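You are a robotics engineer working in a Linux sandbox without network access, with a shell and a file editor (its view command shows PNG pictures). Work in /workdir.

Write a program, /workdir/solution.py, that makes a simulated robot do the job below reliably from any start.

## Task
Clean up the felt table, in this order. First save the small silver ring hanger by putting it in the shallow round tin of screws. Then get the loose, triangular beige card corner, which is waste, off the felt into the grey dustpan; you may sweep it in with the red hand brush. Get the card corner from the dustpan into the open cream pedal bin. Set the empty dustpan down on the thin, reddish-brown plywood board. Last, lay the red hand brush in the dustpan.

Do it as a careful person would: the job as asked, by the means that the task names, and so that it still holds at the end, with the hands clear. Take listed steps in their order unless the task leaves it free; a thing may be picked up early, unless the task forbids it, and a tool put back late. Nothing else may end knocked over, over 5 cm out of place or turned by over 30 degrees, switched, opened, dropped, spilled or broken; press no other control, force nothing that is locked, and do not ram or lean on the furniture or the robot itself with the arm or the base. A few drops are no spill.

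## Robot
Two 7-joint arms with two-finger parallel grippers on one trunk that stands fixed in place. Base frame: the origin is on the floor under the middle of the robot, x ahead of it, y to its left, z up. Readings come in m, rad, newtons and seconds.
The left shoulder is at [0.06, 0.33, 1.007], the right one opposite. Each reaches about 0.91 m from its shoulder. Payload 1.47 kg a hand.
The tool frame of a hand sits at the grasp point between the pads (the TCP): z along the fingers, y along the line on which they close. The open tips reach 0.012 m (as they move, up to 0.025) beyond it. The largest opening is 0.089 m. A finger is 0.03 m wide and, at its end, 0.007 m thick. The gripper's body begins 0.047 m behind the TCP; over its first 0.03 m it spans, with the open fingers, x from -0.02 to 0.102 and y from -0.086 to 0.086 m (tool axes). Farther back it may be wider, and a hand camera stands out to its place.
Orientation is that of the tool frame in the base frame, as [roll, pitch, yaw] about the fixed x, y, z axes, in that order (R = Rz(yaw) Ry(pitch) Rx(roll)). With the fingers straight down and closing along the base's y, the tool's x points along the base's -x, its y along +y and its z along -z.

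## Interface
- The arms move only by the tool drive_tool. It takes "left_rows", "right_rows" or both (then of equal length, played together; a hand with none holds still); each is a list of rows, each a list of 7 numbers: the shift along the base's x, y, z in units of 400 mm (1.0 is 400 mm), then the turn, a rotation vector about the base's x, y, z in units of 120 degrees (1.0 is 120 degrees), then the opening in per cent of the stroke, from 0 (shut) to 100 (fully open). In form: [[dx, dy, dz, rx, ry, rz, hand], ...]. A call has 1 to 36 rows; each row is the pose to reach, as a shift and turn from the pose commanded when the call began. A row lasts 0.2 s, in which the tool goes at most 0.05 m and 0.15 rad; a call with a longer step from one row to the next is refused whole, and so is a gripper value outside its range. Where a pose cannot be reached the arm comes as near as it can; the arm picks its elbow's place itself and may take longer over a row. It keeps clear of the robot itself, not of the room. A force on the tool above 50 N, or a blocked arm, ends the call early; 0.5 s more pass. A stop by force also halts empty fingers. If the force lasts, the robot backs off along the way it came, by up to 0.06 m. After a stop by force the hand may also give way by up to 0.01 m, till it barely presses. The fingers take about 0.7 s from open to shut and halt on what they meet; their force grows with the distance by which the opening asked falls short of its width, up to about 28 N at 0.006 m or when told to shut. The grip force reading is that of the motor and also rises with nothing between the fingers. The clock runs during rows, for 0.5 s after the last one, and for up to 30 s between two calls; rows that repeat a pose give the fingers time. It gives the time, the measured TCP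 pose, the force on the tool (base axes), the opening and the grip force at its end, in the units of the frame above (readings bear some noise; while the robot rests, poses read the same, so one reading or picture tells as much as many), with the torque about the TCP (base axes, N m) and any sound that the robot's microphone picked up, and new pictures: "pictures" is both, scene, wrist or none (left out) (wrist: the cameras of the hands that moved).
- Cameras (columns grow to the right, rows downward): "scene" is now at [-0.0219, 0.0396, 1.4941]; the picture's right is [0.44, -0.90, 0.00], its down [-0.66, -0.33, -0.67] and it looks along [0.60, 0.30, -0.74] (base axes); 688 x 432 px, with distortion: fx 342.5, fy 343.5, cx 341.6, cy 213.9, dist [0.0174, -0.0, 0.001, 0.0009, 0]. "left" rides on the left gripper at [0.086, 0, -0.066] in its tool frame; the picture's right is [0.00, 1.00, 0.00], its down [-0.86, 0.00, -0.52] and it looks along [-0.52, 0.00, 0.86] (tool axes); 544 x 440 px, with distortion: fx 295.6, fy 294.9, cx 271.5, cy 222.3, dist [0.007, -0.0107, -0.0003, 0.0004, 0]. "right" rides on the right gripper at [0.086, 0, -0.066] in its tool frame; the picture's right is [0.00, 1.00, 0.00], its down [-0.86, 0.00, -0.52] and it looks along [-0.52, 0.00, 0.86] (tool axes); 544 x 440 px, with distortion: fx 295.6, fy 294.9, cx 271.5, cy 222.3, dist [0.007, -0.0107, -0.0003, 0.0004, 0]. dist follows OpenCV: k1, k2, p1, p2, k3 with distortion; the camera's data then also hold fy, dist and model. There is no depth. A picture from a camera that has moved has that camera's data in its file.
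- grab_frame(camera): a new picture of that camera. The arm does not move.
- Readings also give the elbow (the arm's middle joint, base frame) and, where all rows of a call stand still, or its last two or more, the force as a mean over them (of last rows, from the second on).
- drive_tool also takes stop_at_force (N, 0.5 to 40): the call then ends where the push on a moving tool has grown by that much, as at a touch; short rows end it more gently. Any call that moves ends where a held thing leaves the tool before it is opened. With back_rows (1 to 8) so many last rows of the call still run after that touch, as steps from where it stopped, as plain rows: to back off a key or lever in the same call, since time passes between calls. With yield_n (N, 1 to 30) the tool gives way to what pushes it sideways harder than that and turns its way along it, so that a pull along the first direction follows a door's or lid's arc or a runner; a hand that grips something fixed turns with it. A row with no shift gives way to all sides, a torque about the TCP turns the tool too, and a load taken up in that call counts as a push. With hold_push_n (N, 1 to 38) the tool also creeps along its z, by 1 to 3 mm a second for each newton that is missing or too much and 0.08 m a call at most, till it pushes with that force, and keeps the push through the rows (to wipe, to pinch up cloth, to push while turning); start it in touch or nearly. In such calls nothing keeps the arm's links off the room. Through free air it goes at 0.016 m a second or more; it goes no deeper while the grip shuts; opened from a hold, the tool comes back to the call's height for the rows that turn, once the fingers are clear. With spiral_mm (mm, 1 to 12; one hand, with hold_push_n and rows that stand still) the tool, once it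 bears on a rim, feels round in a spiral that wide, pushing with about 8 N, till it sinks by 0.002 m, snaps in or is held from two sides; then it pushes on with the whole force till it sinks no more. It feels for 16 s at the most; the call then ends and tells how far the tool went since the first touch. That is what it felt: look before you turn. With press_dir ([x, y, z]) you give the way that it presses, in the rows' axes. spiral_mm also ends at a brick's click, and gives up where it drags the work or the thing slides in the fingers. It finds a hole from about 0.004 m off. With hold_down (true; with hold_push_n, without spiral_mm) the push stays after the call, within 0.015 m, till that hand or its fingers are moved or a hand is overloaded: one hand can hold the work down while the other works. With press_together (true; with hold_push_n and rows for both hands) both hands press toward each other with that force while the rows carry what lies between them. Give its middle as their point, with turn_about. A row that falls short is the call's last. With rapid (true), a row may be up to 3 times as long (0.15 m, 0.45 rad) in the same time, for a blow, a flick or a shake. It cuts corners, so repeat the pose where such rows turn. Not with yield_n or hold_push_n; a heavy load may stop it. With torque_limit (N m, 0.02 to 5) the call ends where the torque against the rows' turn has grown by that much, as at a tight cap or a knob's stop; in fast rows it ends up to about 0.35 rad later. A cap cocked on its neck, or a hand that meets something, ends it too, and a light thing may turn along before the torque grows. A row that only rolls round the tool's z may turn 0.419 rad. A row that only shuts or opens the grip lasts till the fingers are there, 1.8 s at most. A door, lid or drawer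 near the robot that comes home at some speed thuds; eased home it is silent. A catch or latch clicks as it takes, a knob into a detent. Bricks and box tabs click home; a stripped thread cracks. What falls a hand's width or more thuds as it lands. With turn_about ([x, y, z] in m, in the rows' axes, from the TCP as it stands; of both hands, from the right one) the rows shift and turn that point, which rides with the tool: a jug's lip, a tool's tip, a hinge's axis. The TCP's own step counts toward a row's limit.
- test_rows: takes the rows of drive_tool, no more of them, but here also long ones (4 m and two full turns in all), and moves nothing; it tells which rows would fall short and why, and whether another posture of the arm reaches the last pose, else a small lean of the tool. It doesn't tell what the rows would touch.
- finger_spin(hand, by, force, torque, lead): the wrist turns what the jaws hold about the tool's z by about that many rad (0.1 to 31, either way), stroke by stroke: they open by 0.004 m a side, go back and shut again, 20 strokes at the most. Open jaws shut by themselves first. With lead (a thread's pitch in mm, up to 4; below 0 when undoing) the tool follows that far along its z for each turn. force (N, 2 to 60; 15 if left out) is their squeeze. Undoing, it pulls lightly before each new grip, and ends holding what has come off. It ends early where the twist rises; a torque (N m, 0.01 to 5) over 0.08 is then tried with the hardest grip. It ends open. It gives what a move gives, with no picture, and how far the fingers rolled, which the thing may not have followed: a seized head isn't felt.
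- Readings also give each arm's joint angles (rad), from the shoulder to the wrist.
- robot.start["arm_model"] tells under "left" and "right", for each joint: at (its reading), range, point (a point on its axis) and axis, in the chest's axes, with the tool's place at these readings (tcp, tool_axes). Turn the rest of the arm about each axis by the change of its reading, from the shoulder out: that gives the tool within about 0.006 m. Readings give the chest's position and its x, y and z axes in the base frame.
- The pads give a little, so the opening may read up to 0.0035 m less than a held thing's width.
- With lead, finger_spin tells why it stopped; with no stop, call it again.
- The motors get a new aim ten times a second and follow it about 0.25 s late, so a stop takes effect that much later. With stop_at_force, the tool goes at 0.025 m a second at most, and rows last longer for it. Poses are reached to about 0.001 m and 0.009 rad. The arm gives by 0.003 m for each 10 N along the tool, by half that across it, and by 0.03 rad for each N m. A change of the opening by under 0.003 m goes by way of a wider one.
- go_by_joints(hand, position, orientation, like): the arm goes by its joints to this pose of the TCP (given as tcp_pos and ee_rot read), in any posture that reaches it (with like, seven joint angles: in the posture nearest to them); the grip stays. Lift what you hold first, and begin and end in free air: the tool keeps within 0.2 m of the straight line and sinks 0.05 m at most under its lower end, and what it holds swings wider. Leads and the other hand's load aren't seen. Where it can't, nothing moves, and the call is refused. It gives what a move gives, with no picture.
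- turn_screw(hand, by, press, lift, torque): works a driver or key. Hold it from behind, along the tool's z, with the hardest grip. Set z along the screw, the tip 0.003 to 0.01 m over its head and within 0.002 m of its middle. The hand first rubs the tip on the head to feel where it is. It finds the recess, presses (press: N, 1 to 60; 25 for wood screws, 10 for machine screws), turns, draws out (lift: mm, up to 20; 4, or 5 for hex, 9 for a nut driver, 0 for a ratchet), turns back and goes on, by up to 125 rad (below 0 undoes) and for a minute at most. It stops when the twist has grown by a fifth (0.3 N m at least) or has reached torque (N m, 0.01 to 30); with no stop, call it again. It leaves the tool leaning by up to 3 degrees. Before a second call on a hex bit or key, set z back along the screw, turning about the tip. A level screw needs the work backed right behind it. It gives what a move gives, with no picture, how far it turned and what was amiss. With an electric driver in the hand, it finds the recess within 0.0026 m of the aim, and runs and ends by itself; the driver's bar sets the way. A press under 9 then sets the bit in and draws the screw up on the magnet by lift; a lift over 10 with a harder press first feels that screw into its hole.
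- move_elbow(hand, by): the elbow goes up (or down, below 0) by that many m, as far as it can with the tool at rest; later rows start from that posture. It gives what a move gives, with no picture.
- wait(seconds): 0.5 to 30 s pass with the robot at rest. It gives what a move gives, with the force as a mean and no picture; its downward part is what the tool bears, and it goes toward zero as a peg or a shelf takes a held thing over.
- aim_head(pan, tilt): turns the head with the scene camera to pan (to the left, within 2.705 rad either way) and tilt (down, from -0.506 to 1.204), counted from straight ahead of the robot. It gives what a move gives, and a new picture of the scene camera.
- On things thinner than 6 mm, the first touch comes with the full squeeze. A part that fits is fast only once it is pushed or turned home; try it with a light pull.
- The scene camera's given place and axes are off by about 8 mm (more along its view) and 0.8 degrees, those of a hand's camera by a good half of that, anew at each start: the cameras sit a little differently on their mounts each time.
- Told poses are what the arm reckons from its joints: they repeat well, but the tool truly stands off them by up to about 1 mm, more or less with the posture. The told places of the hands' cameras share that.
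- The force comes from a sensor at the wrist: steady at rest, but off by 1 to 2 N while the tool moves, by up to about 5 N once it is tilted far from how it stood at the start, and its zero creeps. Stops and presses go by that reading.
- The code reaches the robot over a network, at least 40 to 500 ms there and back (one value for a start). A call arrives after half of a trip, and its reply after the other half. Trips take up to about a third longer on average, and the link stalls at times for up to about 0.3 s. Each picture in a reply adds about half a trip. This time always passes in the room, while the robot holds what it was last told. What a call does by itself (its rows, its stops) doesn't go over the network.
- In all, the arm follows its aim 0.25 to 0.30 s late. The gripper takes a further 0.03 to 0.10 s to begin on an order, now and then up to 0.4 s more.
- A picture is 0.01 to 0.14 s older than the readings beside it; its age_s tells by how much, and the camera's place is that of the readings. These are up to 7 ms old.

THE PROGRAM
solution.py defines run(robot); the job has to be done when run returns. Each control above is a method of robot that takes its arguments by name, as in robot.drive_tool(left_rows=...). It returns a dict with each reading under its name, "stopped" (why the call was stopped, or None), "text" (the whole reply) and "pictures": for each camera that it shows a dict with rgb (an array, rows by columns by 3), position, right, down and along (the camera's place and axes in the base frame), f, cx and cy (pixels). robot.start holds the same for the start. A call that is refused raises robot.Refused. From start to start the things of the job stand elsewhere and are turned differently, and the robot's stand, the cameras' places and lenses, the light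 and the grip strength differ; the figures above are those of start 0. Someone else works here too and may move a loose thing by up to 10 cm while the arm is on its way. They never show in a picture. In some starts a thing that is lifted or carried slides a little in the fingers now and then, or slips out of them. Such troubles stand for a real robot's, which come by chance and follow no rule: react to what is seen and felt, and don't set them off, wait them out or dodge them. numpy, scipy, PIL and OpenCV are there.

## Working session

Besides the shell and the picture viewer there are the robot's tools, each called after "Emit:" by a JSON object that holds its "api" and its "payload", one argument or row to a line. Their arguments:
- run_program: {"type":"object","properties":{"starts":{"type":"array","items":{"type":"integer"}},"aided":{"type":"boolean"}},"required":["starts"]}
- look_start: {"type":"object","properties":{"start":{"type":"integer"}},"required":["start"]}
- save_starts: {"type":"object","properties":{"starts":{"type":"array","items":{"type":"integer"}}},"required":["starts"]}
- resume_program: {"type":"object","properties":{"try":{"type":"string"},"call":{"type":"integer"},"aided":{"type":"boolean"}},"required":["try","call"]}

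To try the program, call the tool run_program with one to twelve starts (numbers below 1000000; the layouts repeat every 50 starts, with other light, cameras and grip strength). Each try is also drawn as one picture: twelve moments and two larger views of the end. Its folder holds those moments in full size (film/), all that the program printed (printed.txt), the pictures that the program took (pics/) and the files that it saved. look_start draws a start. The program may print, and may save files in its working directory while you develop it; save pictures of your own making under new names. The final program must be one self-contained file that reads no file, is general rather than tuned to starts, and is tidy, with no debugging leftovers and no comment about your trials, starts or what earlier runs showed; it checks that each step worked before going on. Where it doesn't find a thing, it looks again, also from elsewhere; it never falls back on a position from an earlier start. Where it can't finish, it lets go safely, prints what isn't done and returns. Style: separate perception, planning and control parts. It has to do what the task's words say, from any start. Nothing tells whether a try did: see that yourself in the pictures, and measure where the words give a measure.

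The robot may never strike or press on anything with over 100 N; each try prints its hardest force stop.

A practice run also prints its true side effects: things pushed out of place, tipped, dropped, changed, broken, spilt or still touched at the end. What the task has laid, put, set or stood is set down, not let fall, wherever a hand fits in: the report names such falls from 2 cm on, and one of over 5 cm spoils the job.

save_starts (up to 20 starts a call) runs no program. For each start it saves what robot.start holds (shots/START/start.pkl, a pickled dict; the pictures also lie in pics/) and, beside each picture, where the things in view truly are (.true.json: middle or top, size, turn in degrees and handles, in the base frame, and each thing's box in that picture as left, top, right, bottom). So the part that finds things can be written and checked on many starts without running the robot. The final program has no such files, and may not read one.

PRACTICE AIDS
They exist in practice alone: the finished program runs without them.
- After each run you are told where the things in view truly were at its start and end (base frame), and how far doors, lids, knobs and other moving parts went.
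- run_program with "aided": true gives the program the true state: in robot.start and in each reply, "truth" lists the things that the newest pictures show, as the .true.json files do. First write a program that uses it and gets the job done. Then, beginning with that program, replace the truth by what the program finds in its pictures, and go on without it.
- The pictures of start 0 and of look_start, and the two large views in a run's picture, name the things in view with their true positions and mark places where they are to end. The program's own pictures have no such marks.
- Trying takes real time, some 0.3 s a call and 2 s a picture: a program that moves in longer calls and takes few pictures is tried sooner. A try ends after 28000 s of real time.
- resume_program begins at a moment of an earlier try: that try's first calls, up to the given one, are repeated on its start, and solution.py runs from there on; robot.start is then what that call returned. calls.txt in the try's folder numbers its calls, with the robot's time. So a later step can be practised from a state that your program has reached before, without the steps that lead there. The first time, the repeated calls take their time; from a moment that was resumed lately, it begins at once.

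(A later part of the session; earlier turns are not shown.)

Emit:
{"api": "run_program", "payload": {
  "starts": [46,44,0],
  "aided": true
}}

```text
start 46: the program ran to its end; ended at 706 s after 384 calls; force stops 0; side effects: none; picture: runs/049_start46/film.png
truly, at the start (base frame, m): picture hanger middle [0.64, 0.13, 0.807], turned 0.0 degrees; screw tin middle [0.592, -0.213, 0.807], turned 72.0 degrees; card corner middle [0.357, -0.211, 0.813], turned -168.0 degrees; dustpan middle [0.52, 0.038, 0.832], turned -90.0 degrees; pedal bin middle [0.495, 0.414, 0.972], turned -160.0 degrees; plywood backing board middle [0.871, 0.096, 0.802], turned -91.0 degrees; hand brush middle [1.053, 0.453, 0.839], turned -167.0 degrees; pedal bin lid middle [0.547, 0.275, 1.274], turned to 94.0 degrees (shut 0.0, open 94.0)
truly, at the end (base frame, m): picture hanger middle [0.596, -0.213, 0.811], turned -67.0 degrees; screw tin middle [0.592, -0.213, 0.807], turned 72.0 degrees; dustpan middle [0.87, 0.096, 0.836], turned -90.0 degrees; pedal bin middle [0.495, 0.414, 0.972], turned -160.0 degrees; plywood backing board middle [0.871, 0.096, 0.802], turned -91.0 degrees; hand brush middle [1.074, 0.353, 0.83], turned -167.0 degrees; bent cardboard strip middle [0.816, -0.462, 0.812], turned -89.0 degrees; creased cardboard sheet middle [0.917, -0.369, 0.801], turned -91.0 degrees; cardboard sliver middle [0.963, -0.558, 0.801], turned -90.0 degrees; pedal bin lid middle [0.547, 0.275, 1.274], turned to 94.0 degrees (shut 0.0, open 94.0); felt scrap middle [1.0, -0.548, 0.801], turned -90.0 degrees; cardboard strip middle [0.82, -0.193, 0.801], turned -90.0 degrees; rag middle [0.957, -0.196, 0.824], its own corners [[0.942, -0.157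, 0.801], [1.046, -0.132, 0.809], [1.016, -0.291, 0.847], [0.91, -0.221, 0.8]], 42% lying open; wood screw middle [0.594, -0.238, 0.806], turned -117.0 degrees; wood screw middle [0.605, -0.211, 0.806], turned -173.0 degrees; cardboard flap middle [1.121, -0.589, 0.812], turned to -0.0 degrees (shut 150.0, open 0.0)
truly, parts that move: pedal bin lid turns from 0 (shut) to 94 (open) degrees: 94 at the start, 94 to 94 on the way, 94 at the end; stapler base turns from 170 (shut) to 0 (open) degrees: 0.2 at the start, 0 to 0.2 on the way, 0 at the end; pedal turns from 0 (shut) to 6 (open) degrees: -0 at the start, -0 to -0 on the way, -0 at the end; stapler handle turns from 0 (shut) to 8 (open) degrees: -0 at the start, -0 to -0 on the way, -0 at the end; cardboard flap turns from 150 (shut) to 0 (open) degrees: -0 at the start, -0 to -0 on the way, -0 at the end
RAKE
Trying again: something has moved.
relay brush direct 12.0 right c1.6 g0.7 x0.08 lean 30 roll 0 0s
Trying again: the way down is not free.
relay brush direct 12.0 right c2.0 g0.9 x0.08 lean 45 roll 0 0s
Trying again: something has moved.
Trying again: the fingers did not get hold of the brush.
Trying again: something has moved.
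Trying again: the way down is not free.
Trying again: something has moved.
Trying again: the fingers did not get hold of the brush.
Trying again: the fingers did not get hold of the brush.
Trying again: the fingers did not get hold of the brush.
Trying again: the fingers did not get hold of the brush.
Trying again: the brush lies on another side.
relay brush direct 4.7 None 1s
Trying again: something has moved.
relay brush direct 5.7 right c3.2 g0.6 x-0.05 lean 30 roll 30 1s
Trying again: the brush is not where it was.
relay brush direct 12.0 right c3.1 g0.5 x-0.05 lean 30 roll 30 1s
Trying again: something has moved.
relay brush direct 4.2 None 0s
Trying again: something has moved.
relay brush direct 12.0 right c3.1 g0.5 x-0.05 lean 30 roll 30 1s
Trying again: something has moved.
relay brush direct 4.2 None 1s
Stopping: the brush is not where it was, and too much has gone wrong.
Not done: lay the brush in the dustpan.

start 44: the program ran to its end; ended at 224 s after 124 calls; force stops 0; side effects: none; picture: runs/049_start44/film.png
truly, at the start (base frame, m): picture hanger middle [0.539, 0.43, 0.807], turned 0.0 degrees; screw tin middle [0.554, 0.015, 0.807], turned -119.0 degrees; card corner middle [0.443, -0.131, 0.813], turned -171.0 degrees; dustpan middle [0.42, 0.338, 0.832], turned -90.0 degrees; pedal bin middle [0.332, 0.684, 0.972], turned 177.0 degrees; plywood backing board middle [0.766, 0.429, 0.802], turned 88.0 degrees; hand brush middle [0.816, 0.737, 0.839], turned 156.0 degrees; pedal bin lid middle [0.325, 0.536, 1.274], turned to 94.0 degrees (shut 0.0, open 94.0)
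truly, at the end (base frame, m): picture hanger middle [0.561, 0.012, 0.813], turned -57.0 degrees; screw tin middle [0.554, 0.015, 0.807], turned -119.0 degrees; dustpan middle [0.765, 0.43, 0.836], turned 88.0 degrees; pedal bin middle [0.332, 0.684, 0.972], turned 177.0 degrees; plywood backing board middle [0.766, 0.429, 0.802], turned 88.0 degrees; hand brush middle [0.786, 0.452, 0.846], turned 133.0 degrees; pedal bin lid middle [0.325, 0.536, 1.274], turned to 94.0 degrees (shut 0.0, open 94.0)
truly, parts that move: pedal bin lid turns from 0 (shut) to 94 (open) degrees: 94 at the start, 94 to 94 on the way, 94 at the end; stapler base turns from 170 (shut) to 0 (open) degrees: 0.2 at the start, 0.2 to 0.2 on the way, 0.2 at the end; stapler handle turns from 0 (shut) to 8 (open) degrees: -0 at the start, -0 to -0 on the way, -0 at the end; pedal turns from 0 (shut) to 6 (open) degrees: -0 at the start, -0 to -0 on the way, -0 at the end
The table is cleaned up.

start 0: the program ran to its end; ended at 454 s after 226 calls; force stops 0; side effects: none; picture: runs/049_start0/film.png
truly, at the start (base frame, m): picture hanger middle [0.69, 0.18, 0.807], turned 0.0 degrees; screw tin middle [0.669, -0.216, 0.807], turned 58.0 degrees; card corner middle [0.406, -0.177, 0.813], turned -137.0 degrees; dustpan middle [0.57, 0.088, 0.832], turned -90.0 degrees; pedal bin middle [0.527, 0.447, 0.972], turned 156.0 degrees; plywood backing board middle [0.9, 0.15, 0.802], turned -90.0 degrees; hand brush middle [0.959, 0.549, 0.839], turned 154.0 degrees; pedal bin lid middle [0.468, 0.311, 1.274], turned to 94.0 degrees (shut 0.0, open 94.0)
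truly, at the end (base frame, m): screw tin middle [0.669, -0.216, 0.807], turned 58.0 degrees; dustpan middle [0.886, 0.131, 0.836], turned -91.0 degrees; pedal bin middle [0.527, 0.447, 0.972], turned 156.0 degrees; plywood backing board middle [0.9, 0.15, 0.802], turned -90.0 degrees; hand brush middle [0.959, 0.549, 0.839], turned 154.0 degrees; pedal bin lid middle [0.468, 0.311, 1.274], turned to 94.0 degrees (shut 0.0, open 94.0)
truly, parts that move: pedal bin lid turns from 0 (shut) to 94 (open) degrees: 94 at the start, 94 to 94 on the way, 94 at the end; stapler base turns from 170 (shut) to 0 (open) degrees: 0.2 at the start, 0.2 to 0.2 on the way, 0.2 at the end; stapler handle turns from 0 (shut) to 8 (open) degrees: -0 at the start, -0 to -0 on the way, -0 at the end; pedal turns from 0 (shut) to 6 (open) degrees: -0 at the start, -0 to -0 on the way, -0 at the end
relay dustpan direct 12.0 None 0s
Trying again: no hand can take the dustpan to the brush.
relay dustpan direct 12.0 None 3s
Trying again: no hand can take the dustpan to the brush.
relay dustpan direct 12.0 None 3s
Trying again: no hand can take the dustpan to the brush.
relay dustpan direct 12.0 None 3s
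Trying again: no hand can take the dustpan to the brush.
relay dustpan direct 12.0 None 3s
Trying again: no hand can take the dustpan to the brush.
relay dustpan direct 12.0 None 3s
Trying again: no hand can take the dustpan to the brush.
Trying again: the way down is not free.
Trying again: the dustpan cannot be brought to its place like this.
relay brush direct 12.0 None 0s
Trying again: no hand can take the brush to the dustpan.
relay brush direct 12.0 None 0s
Trying again: no hand can take the brush to the dustpan.
relay brush direct 12.0 None 0s
Trying again: no hand can take the brush to the dustpan.
relay brush direct 12.0 None 0s
Trying again: no hand can take the brush to the dustpan.
relay brush direct 12.0 None 0s
Trying again: no hand can take the brush to the dustpan.
relay brush direct 12.0 None 0s
Trying again: no hand can take the brush to the dustpan.
relay brush direct 12.0 None 0s
Trying again: no hand can take the brush to the dustpan.
relay brush direct 12.0 None 0s
Trying again: no hand can take the brush to the dustpan.
relay brush direct 12.0 None 0s
Trying again: no hand can take the brush to the dustpan.
relay brush direct 12.0 None 0s
Stopping: no hand can take the brush to the dustpan, and too much has gone wrong.
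Not done: lay the brush in the dustpan.
```

```bash
cd /workdir; grep -n "=====\|>>\|can_take\|transfer\|brush" runs/049_start46/log.txt | cut -c1-260 | sed -n '8,130p'
```

```text
57:  transfer left c0.3 g0.0 x0.00 lean 0 roll 0 0.1s
58:===== take card None
70:===== put card dustpan
80:===== look card None
83:  transfer left c0.3 g0.0 x0.00 lean 0 roll 0 0.3s
84:===== take card None
95:===== put card bin
113:===== look card None
117:  can_take False 0.5s
128:  can_take False 0.3s
129:  transfer left c2.0 g0.3 x0.04 lean 30 roll 0 7.8s
130:===== take dustpan None
144:===== put dustpan brush
151:  find brush NO
154:  find brush NO
156: 99  203.6 drive l p[0.887 0.186 0.956] w0.0033 g26 F[-0.2  0.9 -2. ]  [dustpan (0.893, 0.313, 0.955, -160.0, 134) rel[0.031 0.122 0.02 ]] [brush (1.074, 0.353, 0.831, -167.0, 177) rel[0.198 0.108 0.167]]
158:===== put dustpan None
168:===== look dustpan None
171:===== look brush None
173:  find brush NO
175:  find brush NO
197:  find brush NO
198:===== look brush None
200:  find brush NO
202:  find brush NO
212:  find brush NO
224:  find brush NO
235:  find brush NO
240:  find brush NO
245:  find brush NO
258:  find brush* 836/-15
259:  transfer right c1.5 g0.7 x0.08 lean 30 roll 0 0.1s
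260:===== take brush None
266:  find brush* 831/-25
269:  find brush* 806/-34
271:>> Trying again: something has moved.
272:  can_take True 0.0s
273:  transfer left c1.4 g0.0 x0.02 lean 30 roll 0 1.2s
274:===== take dustpan None
299:===== put dustpan board
312:  find brush NO
313:  DOUBT {'brush'}
319:  find brush* 808/-34
323:===== look dustpan None
326:  can_take True 0.0s
327:  transfer None 0.6s
328:  transfer right c1.6 g0.7 x0.08 lean 30 roll 0 0.1s
329:  transfer right c1.9 g0.8 x0.03 lean 45 roll 0 0.3s
330:>> relay brush direct 12.0 right c1.6 g0.7 x0.08 lean 30 roll 0 0s
331:===== take brush None
344:  find brush* 818/-34
347:  find brush* 814/-49
349:>> Trying again: the way down is not free.
350:  can_take True 0.0s
351:  transfer None 0.2s
352:  transfer right c2.0 g0.9 x0.08 lean 45 roll 0 0.1s
353:  transfer right c1.9 g0.8 x0.03 lean 45 roll 0 0.3s
354:>> relay brush direct 12.0 right c2.0 g0.9 x0.08 lean 45 roll 0 0s
355:===== take brush None
360:  find brush* 761/149
362:>> Trying again: something has moved.
363:  can_take True 0.0s
364:  transfer right c1.5 g0.8 x0.03 lean 45 roll 0 0.0s
365:===== take brush None
370:  find brush* 760/148
373:  find brush* 756/144
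383:>> Trying again: the fingers did not get hold of the brush.
384:  can_take True 0.0s
385:  transfer right c2.1 g0.8 x0.03 lean 45 roll 0 0.1s
386:===== take brush None
391:  find brush* 693/94
393:>> Trying again: something has moved.
394:  can_take True 0.0s
395:  transfer right c2.7 g0.8 x-0.06 lean 30 roll 0 0.3s
396:===== take brush None
402:  find brush* 689/83
404:>> Trying again: the way down is not free.
405:  can_take True 0.1s
406:  transfer right c3.2 g0.8 x-0.06 lean 33 roll -15 0.3s
407:===== take brush None
411:  find brush* 686/87
414:  find brush* 776/-171
416:>> Trying again: something has moved.
417:  can_take True 0.0s
418:  transfer right c1.6 g0.8 x0.03 lean 45 roll 0 0.0s
419:===== take brush None
428:  find brush* 774/-169
431:  find brush* 797/-175
441:>> Trying again: the fingers did not get hold of the brush.
442:  can_take True 0.0s
443:  transfer right c1.5 g0.8 x0.03 lean 45 roll 0 0.0s
444:===== take brush None
449:  find brush* 796/-174
452:  find brush* 794/-174
463:>> Trying again: the fingers did not get hold of the brush.
464:  can_take True 0.0s
465:  transfer right c2.1 g0.8 x0.03 lean 45 roll 0 0.0s
466:===== take brush None
472:  find brush* 793/-175
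475:  find brush* 795/-176
486:>> Trying again: the fingers did not get hold of the brush.
487:  can_take True 0.0s
488:  transfer right c2.5 g0.8 x-0.06 lean 30 roll 0 0.2s
489:===== take brush None
495:  find brush* 795/-172
498:  find brush* 797/-172
507:>> Trying again: the fingers did not get hold of the brush.
508:  can_take True 0.0s
509:  transfer right c2.7 g0.9 x-0.06 lean 30 roll 0 0.2s
510:===== take brush None
518:  find brush* 813/-172
521:  find brush** 754/92
523:>> Trying again: the brush lies on another side.
524:  can_take True 0.1s
525:  transfer right c4.7 g1.1 x-0.06 lean 63 roll -30 1.2s
526:  transfer right c2.8 g0.4 x-0.05 lean 21 roll -15 0.2s
527:  transfer None 0.3s
528:  transfer right c3.0 g0.5 x-0.05 lean 21 roll -15 0.2s
529:  transfer None 0.2s
530:  transfer right c3.1 g0.5 x-0.05 lean 21 roll 15 0.3s
531:  transfer None 0.2s
532:  transfer None 0.2s
533:>> relay brush direct 4.7 None 1s
```

View /workdir/runs/049_start46/film.png

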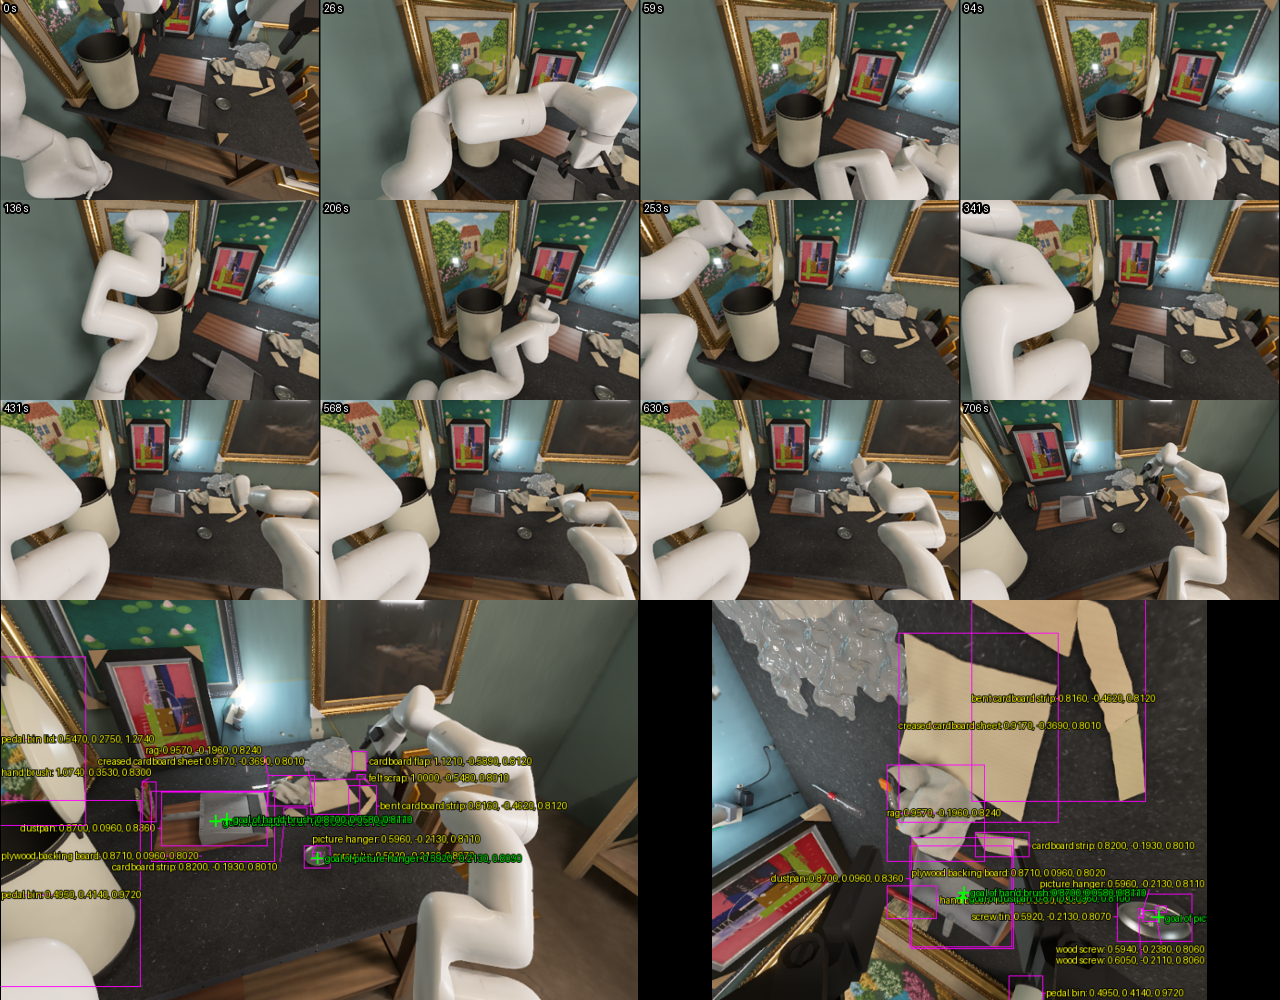

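```bash
cd /workdir; sed -n '129,260p' runs/049_start46/log.txt | grep -v " go_by" | cut -c1-250; ls runs/049_start46/pics | head -80 | tr '\n' ' '; cat dev/pv.py; cat dev/replay.py | head -40
```

```text
  transfer left c2.0 g0.3 x0.04 lean 30 roll 0 7.8s
===== take dustpan None
 79  159.7 drive l p[0.765 0.193 1.182] w0.0297 g0 F[-0.6  0.4  0.2] 
 84    0.0 grab_ left
  find dustpan 1/0
 85  170.2 drive l p[0.398 0.003 0.875] w0.0297 g0 F[-0.6  0.1  0. ] 
 86    0.0 grab_ left
  find dustpan 2/0
 87  173.1 drive l p[0.398 0.002 0.835] w0.0297 g0 F[-0.3  0.9  0.6] 
 88  174.9 drive l p[0.398 0.002 0.835] w0.0027 g25 F[-0.2  1.   0.8]  [dustpan (0.518, 0.038, 0.832, -90.0, 0) rel[0.03  0.12  0.022]]
 89  176.9 drive l p[0.397 0.003 0.951] w0.0033 g25 F[-0.5  0.4 -2.8]  [dustpan (0.517, 0.04, 0.945, -89.0, 1) rel[0.029 0.12  0.023]]
===== put dustpan brush
 95    0.0 grab_ left
  find brush NO
 96  194.1 drive l p[0.912 0.323 0.995] w0.0033 g26 F[ 0.   0.1 -1.9]  [dustpan (0.918, 0.45, 0.994, -160.0, 134) rel[0.03  0.122 0.02 ]]
 97    0.0 grab_ left
  find brush NO
 98  197.2 drive l p[0.913 0.323 0.956] w0.0033 g26 F[ 0.1  0.1 -2.1]  [dustpan (0.919, 0.45, 0.955, -160.0, 134) rel[0.03  0.122 0.02 ]]
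 99  203.6 drive l p[0.887 0.186 0.956] w0.0033 g26 F[-0.2  0.9 -2. ]  [dustpan (0.893, 0.313, 0.955, -160.0, 134) rel[0.031 0.122 0.02 ]] [brush (1.074, 0.353, 0.831, -167.0, 177) rel[0.198 0.108 0.167]]
100  205.6 drive l p[0.887 0.185 1.07 ] w0.0033 g25 F[-0.1 -0.1 -2.6]  [dustpan (0.893, 0.312, 1.069, -160.0, 134) rel[0.031 0.122 0.02 ]]
===== put dustpan None
106  217.9 drive l p[0.398 0.002 0.875] w0.0033 g25 F[-0.7  0.6 -2.3]  [dustpan (0.518, 0.039, 0.869, -89.0, 1) rel[0.029 0.12  0.023]]
107  220.7 drive l p[0.398 0.003 0.836] w0.0027 g25 F[-0.5  0.5 -1.3] STOP stopped in row 3 (left hand): the force on the tool changed by as much as was asked; the commanded pose now li [dustpan (0.518, 0.039, 0.832, -90.0, 0) rel[0.029 0.12  0.022]]
108  222.4 drive l p[0.398 0.002 0.836] w0.0180 g0 F[-0.5  0.7  0.5] 
109  224.4 drive l p[0.398 0.003 0.95 ] w0.0180 g0 F[-0.6  0.6  0.5] 
===== look dustpan None
110    0.0 grab_ left
  find dustpan 3/-0
===== look brush None
111    0.0 grab_ left
  find brush NO
112  227.1 aim_h 
  find brush NO
  vantage [0.98 0.42 0.8 ] 0.48 left 0.1s
113  229.5 drive l p[0.398 0.003 0.95 ] w0.0888 g0 F[-0.2  0.7  0.6] 
  route 5 0.03 [0.08  0.033] 1.2s
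  route 4 0.03 [0.08  0.033] 0.5s
  route 4 0.03 [0.073 0.033] 0.3s
129    0.0 grab_ left
  find brush NO
===== look brush None
130    0.0 grab_ left
  find brush NO
131  261.5 aim_h 
  find brush NO
  vantage [0.534 0.56  0.8  ] 0.48 left 0.1s
132  263.7 drive l p[0.79  0.446 1.137] w0.0888 g0 F[-0.3  0.4  0.4] 
  route 2 0.03 [0.033 0.02 ] 0.1s
138    0.0 grab_ left
  find brush NO
  vantage [0.43 0.56 0.8 ] 0.48 left 0.1s
139  274.1 drive l p[0.548 0.537 1.187] w0.0888 g0 F[-0.5  0.6  0.1] 
  route 3 0.03 [0.02  0.048] 0.1s
145    0.0 grab_ left
  find bin NO
  DOUBT {'bin'}
  find brush NO
  vantage [ 0.597 -0.217  0.8  ] 0.48 left 0.1s
146  284.2 drive l p[0.321 0.534 1.171] w0.0888 g0 F[-0.2  1.1  0.3] 
  route 3 0.03 [0.049 0.071] 0.5s
153    0.0 grab_ left
  find brush NO
  vantage [ 0.583 -0.237  0.8  ] 0.48 left 0.1s
154  296.1 drive l p[ 0.515 -0.192  1.178] w0.0888 g0 F[-0.3  0.2  0.2] 
156    0.0 grab_ left
  find brush NO
  vantage [ 0.56 -0.21  0.8 ] 0.48 left 0.1s
157  301.2 drive l p[ 0.5   -0.211  1.179] w0.0888 g0 F[0.1 0.4 0. ] 
159    0.0 grab_ left
  find brush NO
  vantage [ 0.75  -0.907  0.8  ] 0.48 right 0.1s
  route 2 0.03 [0.08  0.065] 1.5s
165  314.7 drive r p[ 0.211 -0.566  1.25 ] w0.0888 g0 F[ 0.   0.5 -0.7] 
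169    0.0 grab_ right
  find brush* 836/-15
  transfer right c1.5 g0.7 x0.08 lean 30 roll 0 0.1s
===== take brush None
000_left.json 000_left.png 000_right.json 000_right.png 000_scene.json 000_scene.png 001_scene.json 001_scene.png 002_scene.json 002_scene.png 003_scene.json 003_scene.png 014_scene.json 014_scene.png 020_left.json 020_left.png 023_left.json 023_left.png 030_left.json 030_left.png 033_left.json 033_left.png 038_left.json 038_left.png 043_left.json 043_left.png 046_left.json 046_left.png 052_left.json 052_left.png 055_left.json 055_left.png 060_left.json 060_left.png 064_left.json 064_left.png 066_left.json 066_left.png 079_left.json 079_left.png 081_left.json 081_left.png 082_scene.json 082_scene.png 087_left.json 087_left.png 096_left.json 096_left.png 103_left.json 103_left.png 106_left.json 106_left.png 116_left.json 116_left.png 119_left.json 119_left.png 134_left.json 134_left.png 135_left.json 135_left.png 136_scene.json 136_scene.png 155_left.json 155_left.png 156_left.json 156_left.png 157_scene.json 157_scene.png 164_left.json 164_left.png 172_left.json 172_left.png 181_left.json 181_left.png 184_left.json 184_left.png 187_left.json 187_left.png 198_right.json 198_right.png "pv.py RUN NAME cols scale n1 n2 ...: pictures by log number, with the true place of NAME ringed (last known truth at or after it)"
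from logs import *
run,name,cols,scale,*ns=sys.argv[1:];es=entries(run);ims=[];L=[]
for n in ns:
    k=[i for i,e in enumerate(es) if e["n"]>=int(n)][0];e=es[k];p=loadpic(e['file']);im=np.clip(255*(p['rgb']/255.)**.8,0,255).astype(np.uint8)
    t=[x['T'][name] for x in es[k:]+es[k::-1] if name in x['T']]
    if t: u=proj(p,t[0]['centre']);cv2.circle(im,tuple(int(a) for a in u),int(.03*p['f']/np.linalg.norm(p['position']-t[0]['centre']))+5,(0,255,0),1)
    ims.append(im);L.append(n+' '+os.path.basename(e['file'])[:-4])
mont(ims,'/workdir/view/a.png',int(cols),float(scale),L)
"replay.py RUN: feeds the logged replies of a run to the present source, as long as the kinds of calls agree"
import sys,os;sys.path.insert(0,'/workdir/dev')
from common import *; from logs import entries
class Diverged(BaseException): pass
def replies(run):
    out=[];pics=[e['file'] for e in entries(run)]
    with open(f'/workdir/runs/{run}/replies.pkl','rb') as f:
        for _ in range(5000):
            try: out.append(pickle.load(f))
            except EOFError: break
    for c,a,r in out:
        for p in ((r or {}).get('pictures') or {}).values(): p['file']=pics.pop(0)
    return out
class Robot:
    class Refused(Exception): pass
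    def __init__(s,run,stop=10**9): s.R=replies(run);s.k=0;s.stop=stop;s.start=s.full(s.R[0][2])
    def full(s,r):
        for p in (r.get('pictures') or {}).values(): p['rgb']=cv2.imread(p['file'])[...,::-1].copy()
        return r
    def __getattr__(s,name):
        def f(**a):
            s.k+=1
            if s.k>=min(len(s.R),s.stop) or s.R[s.k][0]!=name: raise Diverged(s.k,name)
            if s.R[s.k][2] is None: raise s.Refused('as logged')
            return s.full(s.R[s.k][2])
        return f
def replay(run,stop=10**9,log=False):
    "the module and the job as they stand when call number `stop` is asked for"
    import types
    text=src()+(open('/workdir/dev/logger.py').read() if log else '');open('/tmp/sol_mod.py','w').write(text);S=types.ModuleType('sol');exec(compile(text,'/tmp/sol_mod.py','exec'),S.__dict__)
    os.makedirs('/tmp/rp',exist_ok=True);os.chdir('/tmp/rp');robot=Robot(run,stop);job=S.Job(robot)
    try: job.do()
    except Diverged as e: print('stopped at',e.args)
    except S.Trouble as e: print('TROUBLE',e)
    return S,job
if __name__=='__main__': replay(sys.argv[1],log=True)
```

```bash
cd /workdir; cat dev/src/35*.py
```

```text
# ======================================================================================
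# Perception: finding things by their outlines and colours
# ======================================================================================

# fill: the share of the outline that has the right colours; clear: the share of its surroundings
# that shows what should lie beneath; seen: the share of the thing that the best picture shows.
Sighting = namedtuple("Sighting", "thing score fill clear seen")

TABLE_GRID = ((0.1, -1.2), (1.2, 1.2))


def covers(thing, low, high, point):
    local = thing.pose.local(point)[:2]
    return bool((local > low).all() and (local < high).all())


def level_at(point, things):
    """The height of what a thing at this point rests on."""
    if "dustpan" in things and covers(things["dustpan"], *PAN_BODY, point):
        return things["dustpan"].pose.p[2] + PAN_FLOOR
    if "board" in things and covers(things["board"], -BOARD_HALF, BOARD_HALF, point):
        return TABLE + BOARD_TOP
    return TABLE


def resting(shape, x, y, yaw, others):
    """A thing at a place on the table, at the height of what lies there."""
    if shape.name in ("board", "bin"):
        return Thing(shape, Pose.flat(x, y, yaw))
    return Thing(shape, Pose.flat(x, y, yaw, level_at(Pose.flat(x, y, yaw).place(shape.middle), others)))


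class Backdrop:
    """What one picture would show without a certain thing, and where that thing would be hidden."""

    def __init__(self, view, shape, level, others):
        above = level + shape.highs[:, 2].max() / 3
        self.view, self.open = view, view.free & ~view.shadow(others.values(), above)
        self.match = view.likeness("felt")
        parts = [Part(pose.place(part.points), part.colour) for other, pose in others.values() for part in other.parts]
        for points, colour in parts:
            if points[:, 2].max() <= above + 0.004:
                area = np.zeros(view.size, np.uint8)
                paint(area, view.outline(view.pose.local(points)), 1)
                self.match = np.maximum(self.match, area * view.likeness(colour.split()[0]))
        if shape is HANGER:
            self.match = self.match * (1 - view.likeness("mirror"))

    def evidence(self, colour):
        """How much each pixel speaks for a colour rather than for the backdrop, from -1 to 1."""
        if colour.endswith(" or shade"):
            return np.maximum(self.evidence(colour.split()[0]), 0)
        like = self.view.likeness(colour)
        return (like - np.maximum(self.match, 1 - like)) * self.open


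class Window:
    """The part of a picture round a thing, scaled to suit the thing's size."""

    def __init__(self, backdrop, thing):
        self.backdrop, self.view, self.camera, self.shape = backdrop, backdrop.view, backdrop.view.pose, thing.shape
        radius, middle = self.shape.radius, thing.pose.place(self.shape.middle)
        self.rim = np.clip(0.3 * radius, 0.008, 0.02)
        low, high = self.shape.lows.min(0) - 0.03, self.shape.highs.max(0) + 0.03
        bounds = drum((0.24, 0), (0.24, high[2])) if self.shape is BIN else box(*np.ravel((low, high), "F"))
        span = self.view.outline(self.camera.local(thing.pose.place(bounds)))
        limits = np.array(self.view.size[::-1]) - 1
        self.low, high = np.clip([span.min(0), span.max(0)] if span is not None else np.zeros((2, 2)), 0, limits)
        self.depth = max(self.camera.local(middle)[2], 0.1)
        self.scale = min(self.depth / self.view.focal[0] / max(radius / 70, 0.0006), 3.0)
        self.size = tuple(((high - self.low) * self.scale).astype(int) + 1)
        self.colours = sorted({part.colour for part in self.shape.parts})
        self.evidence = [self.cut(backdrop.evidence(colour)) for colour in self.colours]

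    def cut(self, image):
        image = np.asarray(image, np.float32)
        to_image = np.column_stack([np.eye(2) / self.scale, self.low])
        return cv2.warpAffine(blur(image, 0.4 / self.scale) if self.scale < 0.7 else image, to_image, self.size,
                              flags=cv2.INTER_LINEAR | cv2.WARP_INVERSE_MAP)

    def labels(self, pose):
        """For each pixel, which of the thing's colours it would show: 1, 2, ..., or 0 for none."""
        seen_from = self.camera.inverse() @ pose
        labels = np.zeros(self.size[::-1], np.uint8)
        for k in np.argsort(-norm(seen_from.place(self.shape.lows + self.shape.highs) + seen_from.p)):
            points, colour = self.shape.parts[k]
            outline = self.view.outline(seen_from.place(points))
            if outline is not None:
                paint(labels, (outline - self.low) * self.scale, 1 + self.colours.index(colour))
        return labels

    def score(self, pose):
        """The evidence for a pose, in pixels of the picture."""
        labels = self.labels(pose)
        return sum(evidence[labels == k + 1].sum() for k, evidence in enumerate(self.evidence)) / self.scale ** 2

    def tally(self, pose):
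        """The pixels in sight within the outline and how many fit, and the same for a rim round it."""
        labels, in_sight = self.labels(pose), self.cut(self.backdrop.open) > 0.5
        fitting = 0.0
        for k, colour in enumerate(self.colours):
            fits = self.cut(self.view.likeness(colour)) if colour == "dark" else (self.evidence[k] + 1) / 2
            fitting += fits[(labels == k + 1) & in_sight].sum()
        rim = self.rim * self.view.focal[0] / self.depth * self.scale
        away = cv2.distanceTransform((labels == 0).astype(np.uint8), cv2.DIST_L2, 3)
        around = (away > 0.3 * rim) & (away < 1.3 * rim) & in_sight
        clear = self.cut(self.backdrop.match)[around].sum()
        return np.array([np.count_nonzero(labels * in_sight), fitting, around.sum(), clear]) / self.scale ** 2


class EdgeWindow:
    """A close picture of a large thing, judged by its edges; the thing may seem a little larger or smaller."""

    OFFSETS = np.linspace(-0.012, 0.012, 25)
    SIZES = np.array([0.97, 0.985, 1.0, 1.015])
    BREADTH = 20

    def __init__(self, backdrop, thing):
        self.backdrop, self.view, self.camera = backdrop, backdrop.view, backdrop.view.pose
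        edges, middle = thing.shape.edges, thing.shape.edges.mean((0, 1))
        self.edges = middle + (edges - middle) * self.SIZES[:, None, None, None]
        self.lengthwise = abs(edges[:, 1] - edges[:, 0]).argmax(1) == 0
        self.field = np.dstack([*self.view.edges, np.ones(self.view.size)]).astype(np.float32)
        self.field *= grow(backdrop.open, -2)[..., None]

    def responses(self, pose):
        """For each size and edge, the pixels in sight and how many lie on a like edge at each sideways offset."""
        ends = (self.camera.inverse() @ pose).place(self.edges.reshape(-1, 2, 3))
        first, last = self.view.pixels(ends[:, 0]), self.view.pixels(ends[:, 1])
        length = norm(last - first) * (ends[..., 2].min(1) > 0.06)
        nx, ny = unit((last - first)[:, ::-1] * (1, -1) + 1e-6).T
        sideways = np.stack([nx, ny], 1) * self.view.focal[0] / np.maximum(ends[..., 2].mean(1), 0.06)[:, None]
        spots = np.linspace(first, last, 14)[1:-1, :, None] + sideways[:, None] * self.OFFSETS[:, None]
        spots = spots.reshape(12, -1, 2).astype(np.float32)
        found = cv2.remap(self.field, spots, None, cv2.INTER_LINEAR).mean(0).reshape(len(ends), -1, 3)
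        alike = found[..., 0] * (ny * ny - nx * nx)[:, None] + found[..., 1] * (2 * nx * ny)[:, None]
        return ((length * found[:, len(self.OFFSETS) // 2, 2]).reshape(len(self.SIZES), -1),
                (length[:, None] * np.maximum(alike, 0)).reshape(len(self.SIZES), -1, len(self.OFFSETS)))

    def scores(self, alike):
        return self.BREADTH * (alike * (1 - abs(self.OFFSETS) / 0.012)).max(-1).sum(-1)

    def score(self, pose):
        return self.scores(self.responses(pose)[1]).max()

    def tally(self, pose):
        """As for a window; of the edges along and across the thing, those that fit worse count."""
        in_sight, alike = self.responses(pose)
        size = self.scores(alike).argmax()
        in_sight, met = in_sight[size], alike[size][:, abs(self.OFFSETS) < 0.0025].max(1)
        fill = min((met[kind].sum() + 10) / (in_sight[kind].sum() + 15) for kind in (self.lengthwise, ~self.lengthwise))
        return self.BREADTH * in_sight.sum() * np.array([1, fill, 1, 1])


def by_edges(shape, view):
    return view.close and shape is BIN or view.camera != "scene" and shape is PAN


def share_in_sight(backdrop, thing):
    shape = thing.shape
    points = shape.edges.mean(1) if by_edges(shape, backdrop.view) else 0.8 * shape.skin + 0.2 * shape.middle
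    return float(backdrop.view.sample(backdrop.open, thing.pose.place(points)[None]).mean())


def fit(thing, backdrops, others, anchor=None):
    """Move and turn a thing till its outline fits the pictures best; None if they do not show it.

    Where the pictures leave it open, the thing keeps to the anchor, its last known pose.
    """
    shape, level = thing.shape, thing.pose.p[2]
    if max(share_in_sight(backdrop, thing) for backdrop in backdrops) < 0.1:
        return None
    windows = [(EdgeWindow if by_edges(shape, backdrop.view) else Window)(backdrop, thing) for backdrop in backdrops]
    arm = 0.6 * norm(shape.corners[:, :2]).max()
    area = sum(window.tally(thing.pose)[0] for window in windows)

    def score(state):
        pose = Pose.flat(state[0], state[1], state[2] / arm, level)
        off = [*(pose.p - anchor.p)[:2], arm * wrap(pose.yaw - anchor.yaw)] if anchor else 0
        return sum(window.score(pose) for window in windows) - area * np.minimum(np.abs(off), 0.03).sum()

    state, axes = np.array([*thing.pose.p[:2], thing.pose.yaw * arm]), rot_z(thing.pose.yaw).T
    if shape is TIN or shape is BIN and all(window.view.close for window in windows):
        axes = axes[:2]
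    elif shape is BIN and thing.pose is not anchor:
        state = climb(score, state, 0.012, axes[:2])
        state = max((state + (0, 0, yaw * arm) for yaw in wrap(turns(60))), key=score)
    elif shape is PAN and any(by_edges(shape, window.view) for window in windows):
        state = max((state + step @ axes[:2] for step in product(np.linspace(-0.024, 0.024, 7), repeat=2)), key=score)
    state = climb(score, state, min(0.012, 0.25 * shape.radius), axes)
    found = resting(shape, state[0], state[1], state[2] / arm, others)
    inside, fitting, around, clear = sum(window.tally(found.pose) for window in windows)
    seen = max(share_in_sight(window.backdrop, found) for window in windows)
    return Sighting(found, score(state), fitting / max(inside, 20), clear / max(around, 20), seen)


def climb(score, state, step, axes):
    """A local maximum, found by trial steps that shrink."""
    best = score(state)
    for _ in range(60):
        before = state
        for axis in axes:
            for trial in (state + step * axis, state - step * axis):
                value = score(trial)
                if value > best:
                    best, state = value, trial
                    break
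        if state is before:
            step /= 2
            if step < 0.0003:
                break
        elif score(2 * state - before) > best:
            state = 2 * state - before
            best = score(state)
    return state


def plan_scores(shape, backdrops, grid, yaws):
    """For each turn and place of a low thing, how well the pictures, laid flat, match its plan."""
    half = int(norm(shape.corners[:, :2]).max() / grid.cell) + 10
    layers = {}
    for part, low, high in zip(shape.parts, shape.lows[:, 2], shape.highs[:, 2]):
        if part.colour != "dark":
            layers.setdefault((part.colour, round((0.8 * low + 0.2 * high) / 0.02) * 0.02), []).append(part)
    maps = {(colour, z): flat_map(backdrops, [b.evidence(colour) for b in backdrops], grid.points(TABLE + z))
            for colour, z in layers}
    clutter = flat_map(backdrops, [(1 - b.match) * b.open for b in backdrops], grid.points(TABLE))
    clutter_weight = 0.7 if shape.radius > 0.1 else 2.0
    scores = np.zeros((len(yaws), *grid.shape), np.float32)
    for score, yaw in zip(scores, yaws):
        whole = np.zeros((2 * half + 1,) * 2, bool)
        for key, parts in layers.items():
            plan = np.zeros(whole.shape, np.uint8)
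            for part in parts:
                paint(plan, (part.points @ rot_z(yaw).T)[:, 1::-1] / grid.cell + half, 1)
            score += correlate(maps[key], plan)
            whole |= plan > 0
        rim = grow(whole, 8 if shape.radius < 0.1 else 5) & ~grow(whole, 3)
        score -= correlate(clutter, rim * clutter_weight * whole.sum() / rim.sum())
    return scores


def bin_scores(backdrops, grid):
    """For each place of the bin, how much of its wall the pictures show there."""
    score = np.zeros(grid.shape)
    for backdrop in backdrops:
        cream = backdrop.evidence("cream")
        for outward, height in product(ring(1, 0, 12), (0.06, 0.14, 0.22, 0.3)):
            points = grid.points(TABLE + height) + 0.12 * outward
            ray = backdrop.view.pose.p - points
            score += backdrop.view.sample(cream, points) * np.maximum(ray @ outward, 0) / norm(ray) ** 3
    return score[None]


def rough_places(shape, backdrops, others, bounds, count):
    """The places within reach where the pictures best match a thing's colours."""
    backdrops = [backdrop for backdrop in backdrops if not (backdrop.view.close and len(shape.edges))]
    if not backdrops:
        return
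    grid = Grid(*bounds, np.clip(shape.radius / 14, 0.002, 0.012))
    yaws = turns(1 if shape is TIN else 12 if shape.radius < 0.03 else 24)
    scores = bin_scores(backdrops, grid) if shape is BIN else plan_scores(shape, backdrops, grid, yaws)
    reach = np.minimum(*(norm(grid.points(TABLE) - shoulder) for shoulder in SHOULDER.values()))
    best = scores.max(0) * (reach < (1.1 if shape.name in ("brush", "board") else 0.93))
    for _ in range(count):
        row, col = np.unravel_index(best.argmax(), best.shape)
        if best[row, col] <= 0:
            return
        yield resting(shape, *grid.point(row, col, TABLE)[:2], yaws[scores[:, row, col].argmax()], others)
        cv2.circle(best, (int(col), int(row)), int(np.clip(shape.radius, 0.03, 0.08) / grid.cell), 0, -1)


def correlate(image, kernel):
    return cv2.filter2D(image, -1, kernel.astype(np.float32), borderType=cv2.BORDER_CONSTANT)


def flat_map(backdrops, images, points):
    """The mean of some pictures' values at a raster of points; the nearer pictures count more."""
    total, weight = 0.0, 0.05
    for backdrop, image in zip(backdrops, images):
        near = 1 / np.maximum(norm(points - backdrop.view.pose.p), 0.3) ** 2
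        total = total + near * backdrop.view.sample(image, points)
        weight = weight + near * backdrop.view.sample(backdrop.open, points)
    return (total / weight).astype(np.float32)


def hanger_in_tin(view, tin):
    """How well the hanger's outline matches the edges within the tin in a close picture, up to 1."""
    cell, half = 0.0007, 30
    points = Grid(tin.pose.p - TIN_RADIUS, tin.pose.p + TIN_RADIUS, cell).points(tin.pose.p[2] + 0.005)
    off_middle = norm((points - tin.pose.p)[..., :2])
    inside = (off_middle < TIN_RADIUS - 0.006) * (view.sample(grow(view.free, -2), points) > 0.99)
    edges = [field * inside for field in edge_field(view.sample(view.colour[0], points), 0.012)]
    best = 0.0
    for yaw, pitch in product(turns(36), (0, 0.4, 0.8)):
        plan = np.zeros((2 * half + 1,) * 2, np.uint8)
        for part in HANGER.parts:
            paint(plan, (part.points @ (rot_z(yaw) @ rot_y(pitch)).T)[:, 1::-1] / cell + half, 1)
        wanted = edge_field(plan, 0.2)
        score = sum(correlate(field, kernel) for field, kernel in zip(edges, wanted)) / np.hypot(*wanted).sum()
        best = max(best, score[off_middle < TIN_RADIUS - 0.012].max())
    return best


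def card_in_bin(view, bin_):
    """The area of the largest beige patch on the bin's floor, in a picture taken from above."""
    cell = 0.002
    points = Grid(bin_.pose.p - BIN_RADIUS, bin_.pose.p + BIN_RADIUS, cell).points(TABLE + 0.04)
    at_mouth = points + (view.pose.p - points) * (BIN_HEIGHT - 0.04) / (view.pose.p[2] - TABLE - 0.04)
    inside = np.maximum(*(norm((p - bin_.pose.p)[..., :2]) for p in (points, at_mouth))) < BIN_RADIUS - 0.012
    inside &= view.sample(view.free, points) > 0.99
    if not inside.any():
        return 0.0
    light, red, yellow = (blur(view.sample(channel, points), 1.5) for channel in view.colour)
    warmth = red + yellow
    beige = inside & (warmth > np.median(warmth[inside]) + 0.12) & (light > np.median(light[inside]) + 0.1)
    areas = cv2.connectedComponentsWithStats(grow(grow(beige, -2), 2).astype(np.uint8))[2][1:, cv2.CC_STAT_AREA]
    return areas.max(initial=0) * cell ** 2


def table_front(views, things):
    """The table's front edge: the level direction from it across the table, and its offset that way."""
    grid = Grid((-0.1, -1.0), (0.8, 1.0), 0.005)
    points, rise = grid.points(TABLE), 0.0
    for view in views:
        in_sight = grow(view.sample(view.free & ~view.shadow(things.values(), 0), points) > 0.99, -3)
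        felt = blur(view.sample(view.felt, points), 1.0)
        rise = rise + np.stack([cv2.Sobel(felt, cv2.CV_32F, k, 1 - k) * in_sight for k in (0, 1)], -1)
    edge = norm(rise) > 0.5
    points, rise = points[edge][:, :2], rise[edge]
    best = (-np.inf, None, None)
    for across in map(heading, np.radians(np.arange(-70, 70.1, 0.5))):
        votes, offsets = np.histogram(points @ across[:2], np.arange(-0.1, 0.55, 0.005), weights=rise @ across[:2])
        votes = np.convolve(votes, (1, 2, 1), "same")
        best = max(best, (votes.max(), across, offsets[votes.argmax()]), key=lambda entry: entry[0])
    return best[1:]


def find_frame(views, things, front):
    """The face of the big gold frame that leans at the table's end; None if its foot is not seen."""
    (across, edge), bin_ = front, things["bin"].pose.p
    points = Grid(*TABLE_GRID, 0.005).points(TABLE)
    gold = np.zeros(points.shape[:2], bool)
    for view in views:
        seen = view.sample(view.likeness("gold") * (view.free & ~view.shadow(things.values(), 0)), points) > 0.4
        bristles = grow(view.sample(view.likeness("red"), points) > 0.6, 12)
        gold |= grow(grow(seen, -1), 1) & ~bristles
    points = points[gold & (points @ across > edge + 0.03) & (points @ across < edge + 0.85)]
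    gaps = []
    for side in (1, -1):
        beyond = np.sort((points - bin_) @ np.cross(UP, across) * side)
        gaps += [(gap, side) for gap in beyond[beyond > 0.1][20:21] if gap < 0.55]
    if not gaps:
        return None
    gap, side = min(gaps)
    outward = side * np.cross(UP, across)
    normal = outward * np.cos(FRAME_LEAN) - UP * np.sin(FRAME_LEAN)
    return Wall(normal, (bin_ + (gap - 0.015) * outward) @ normal)
```

```bash
cd /workdir/dev; python3 pv.py 049_start46 brush 3 1.0 1 95 97 112 129 131 2>&1 | tail -3
```

```text
(no output)
```

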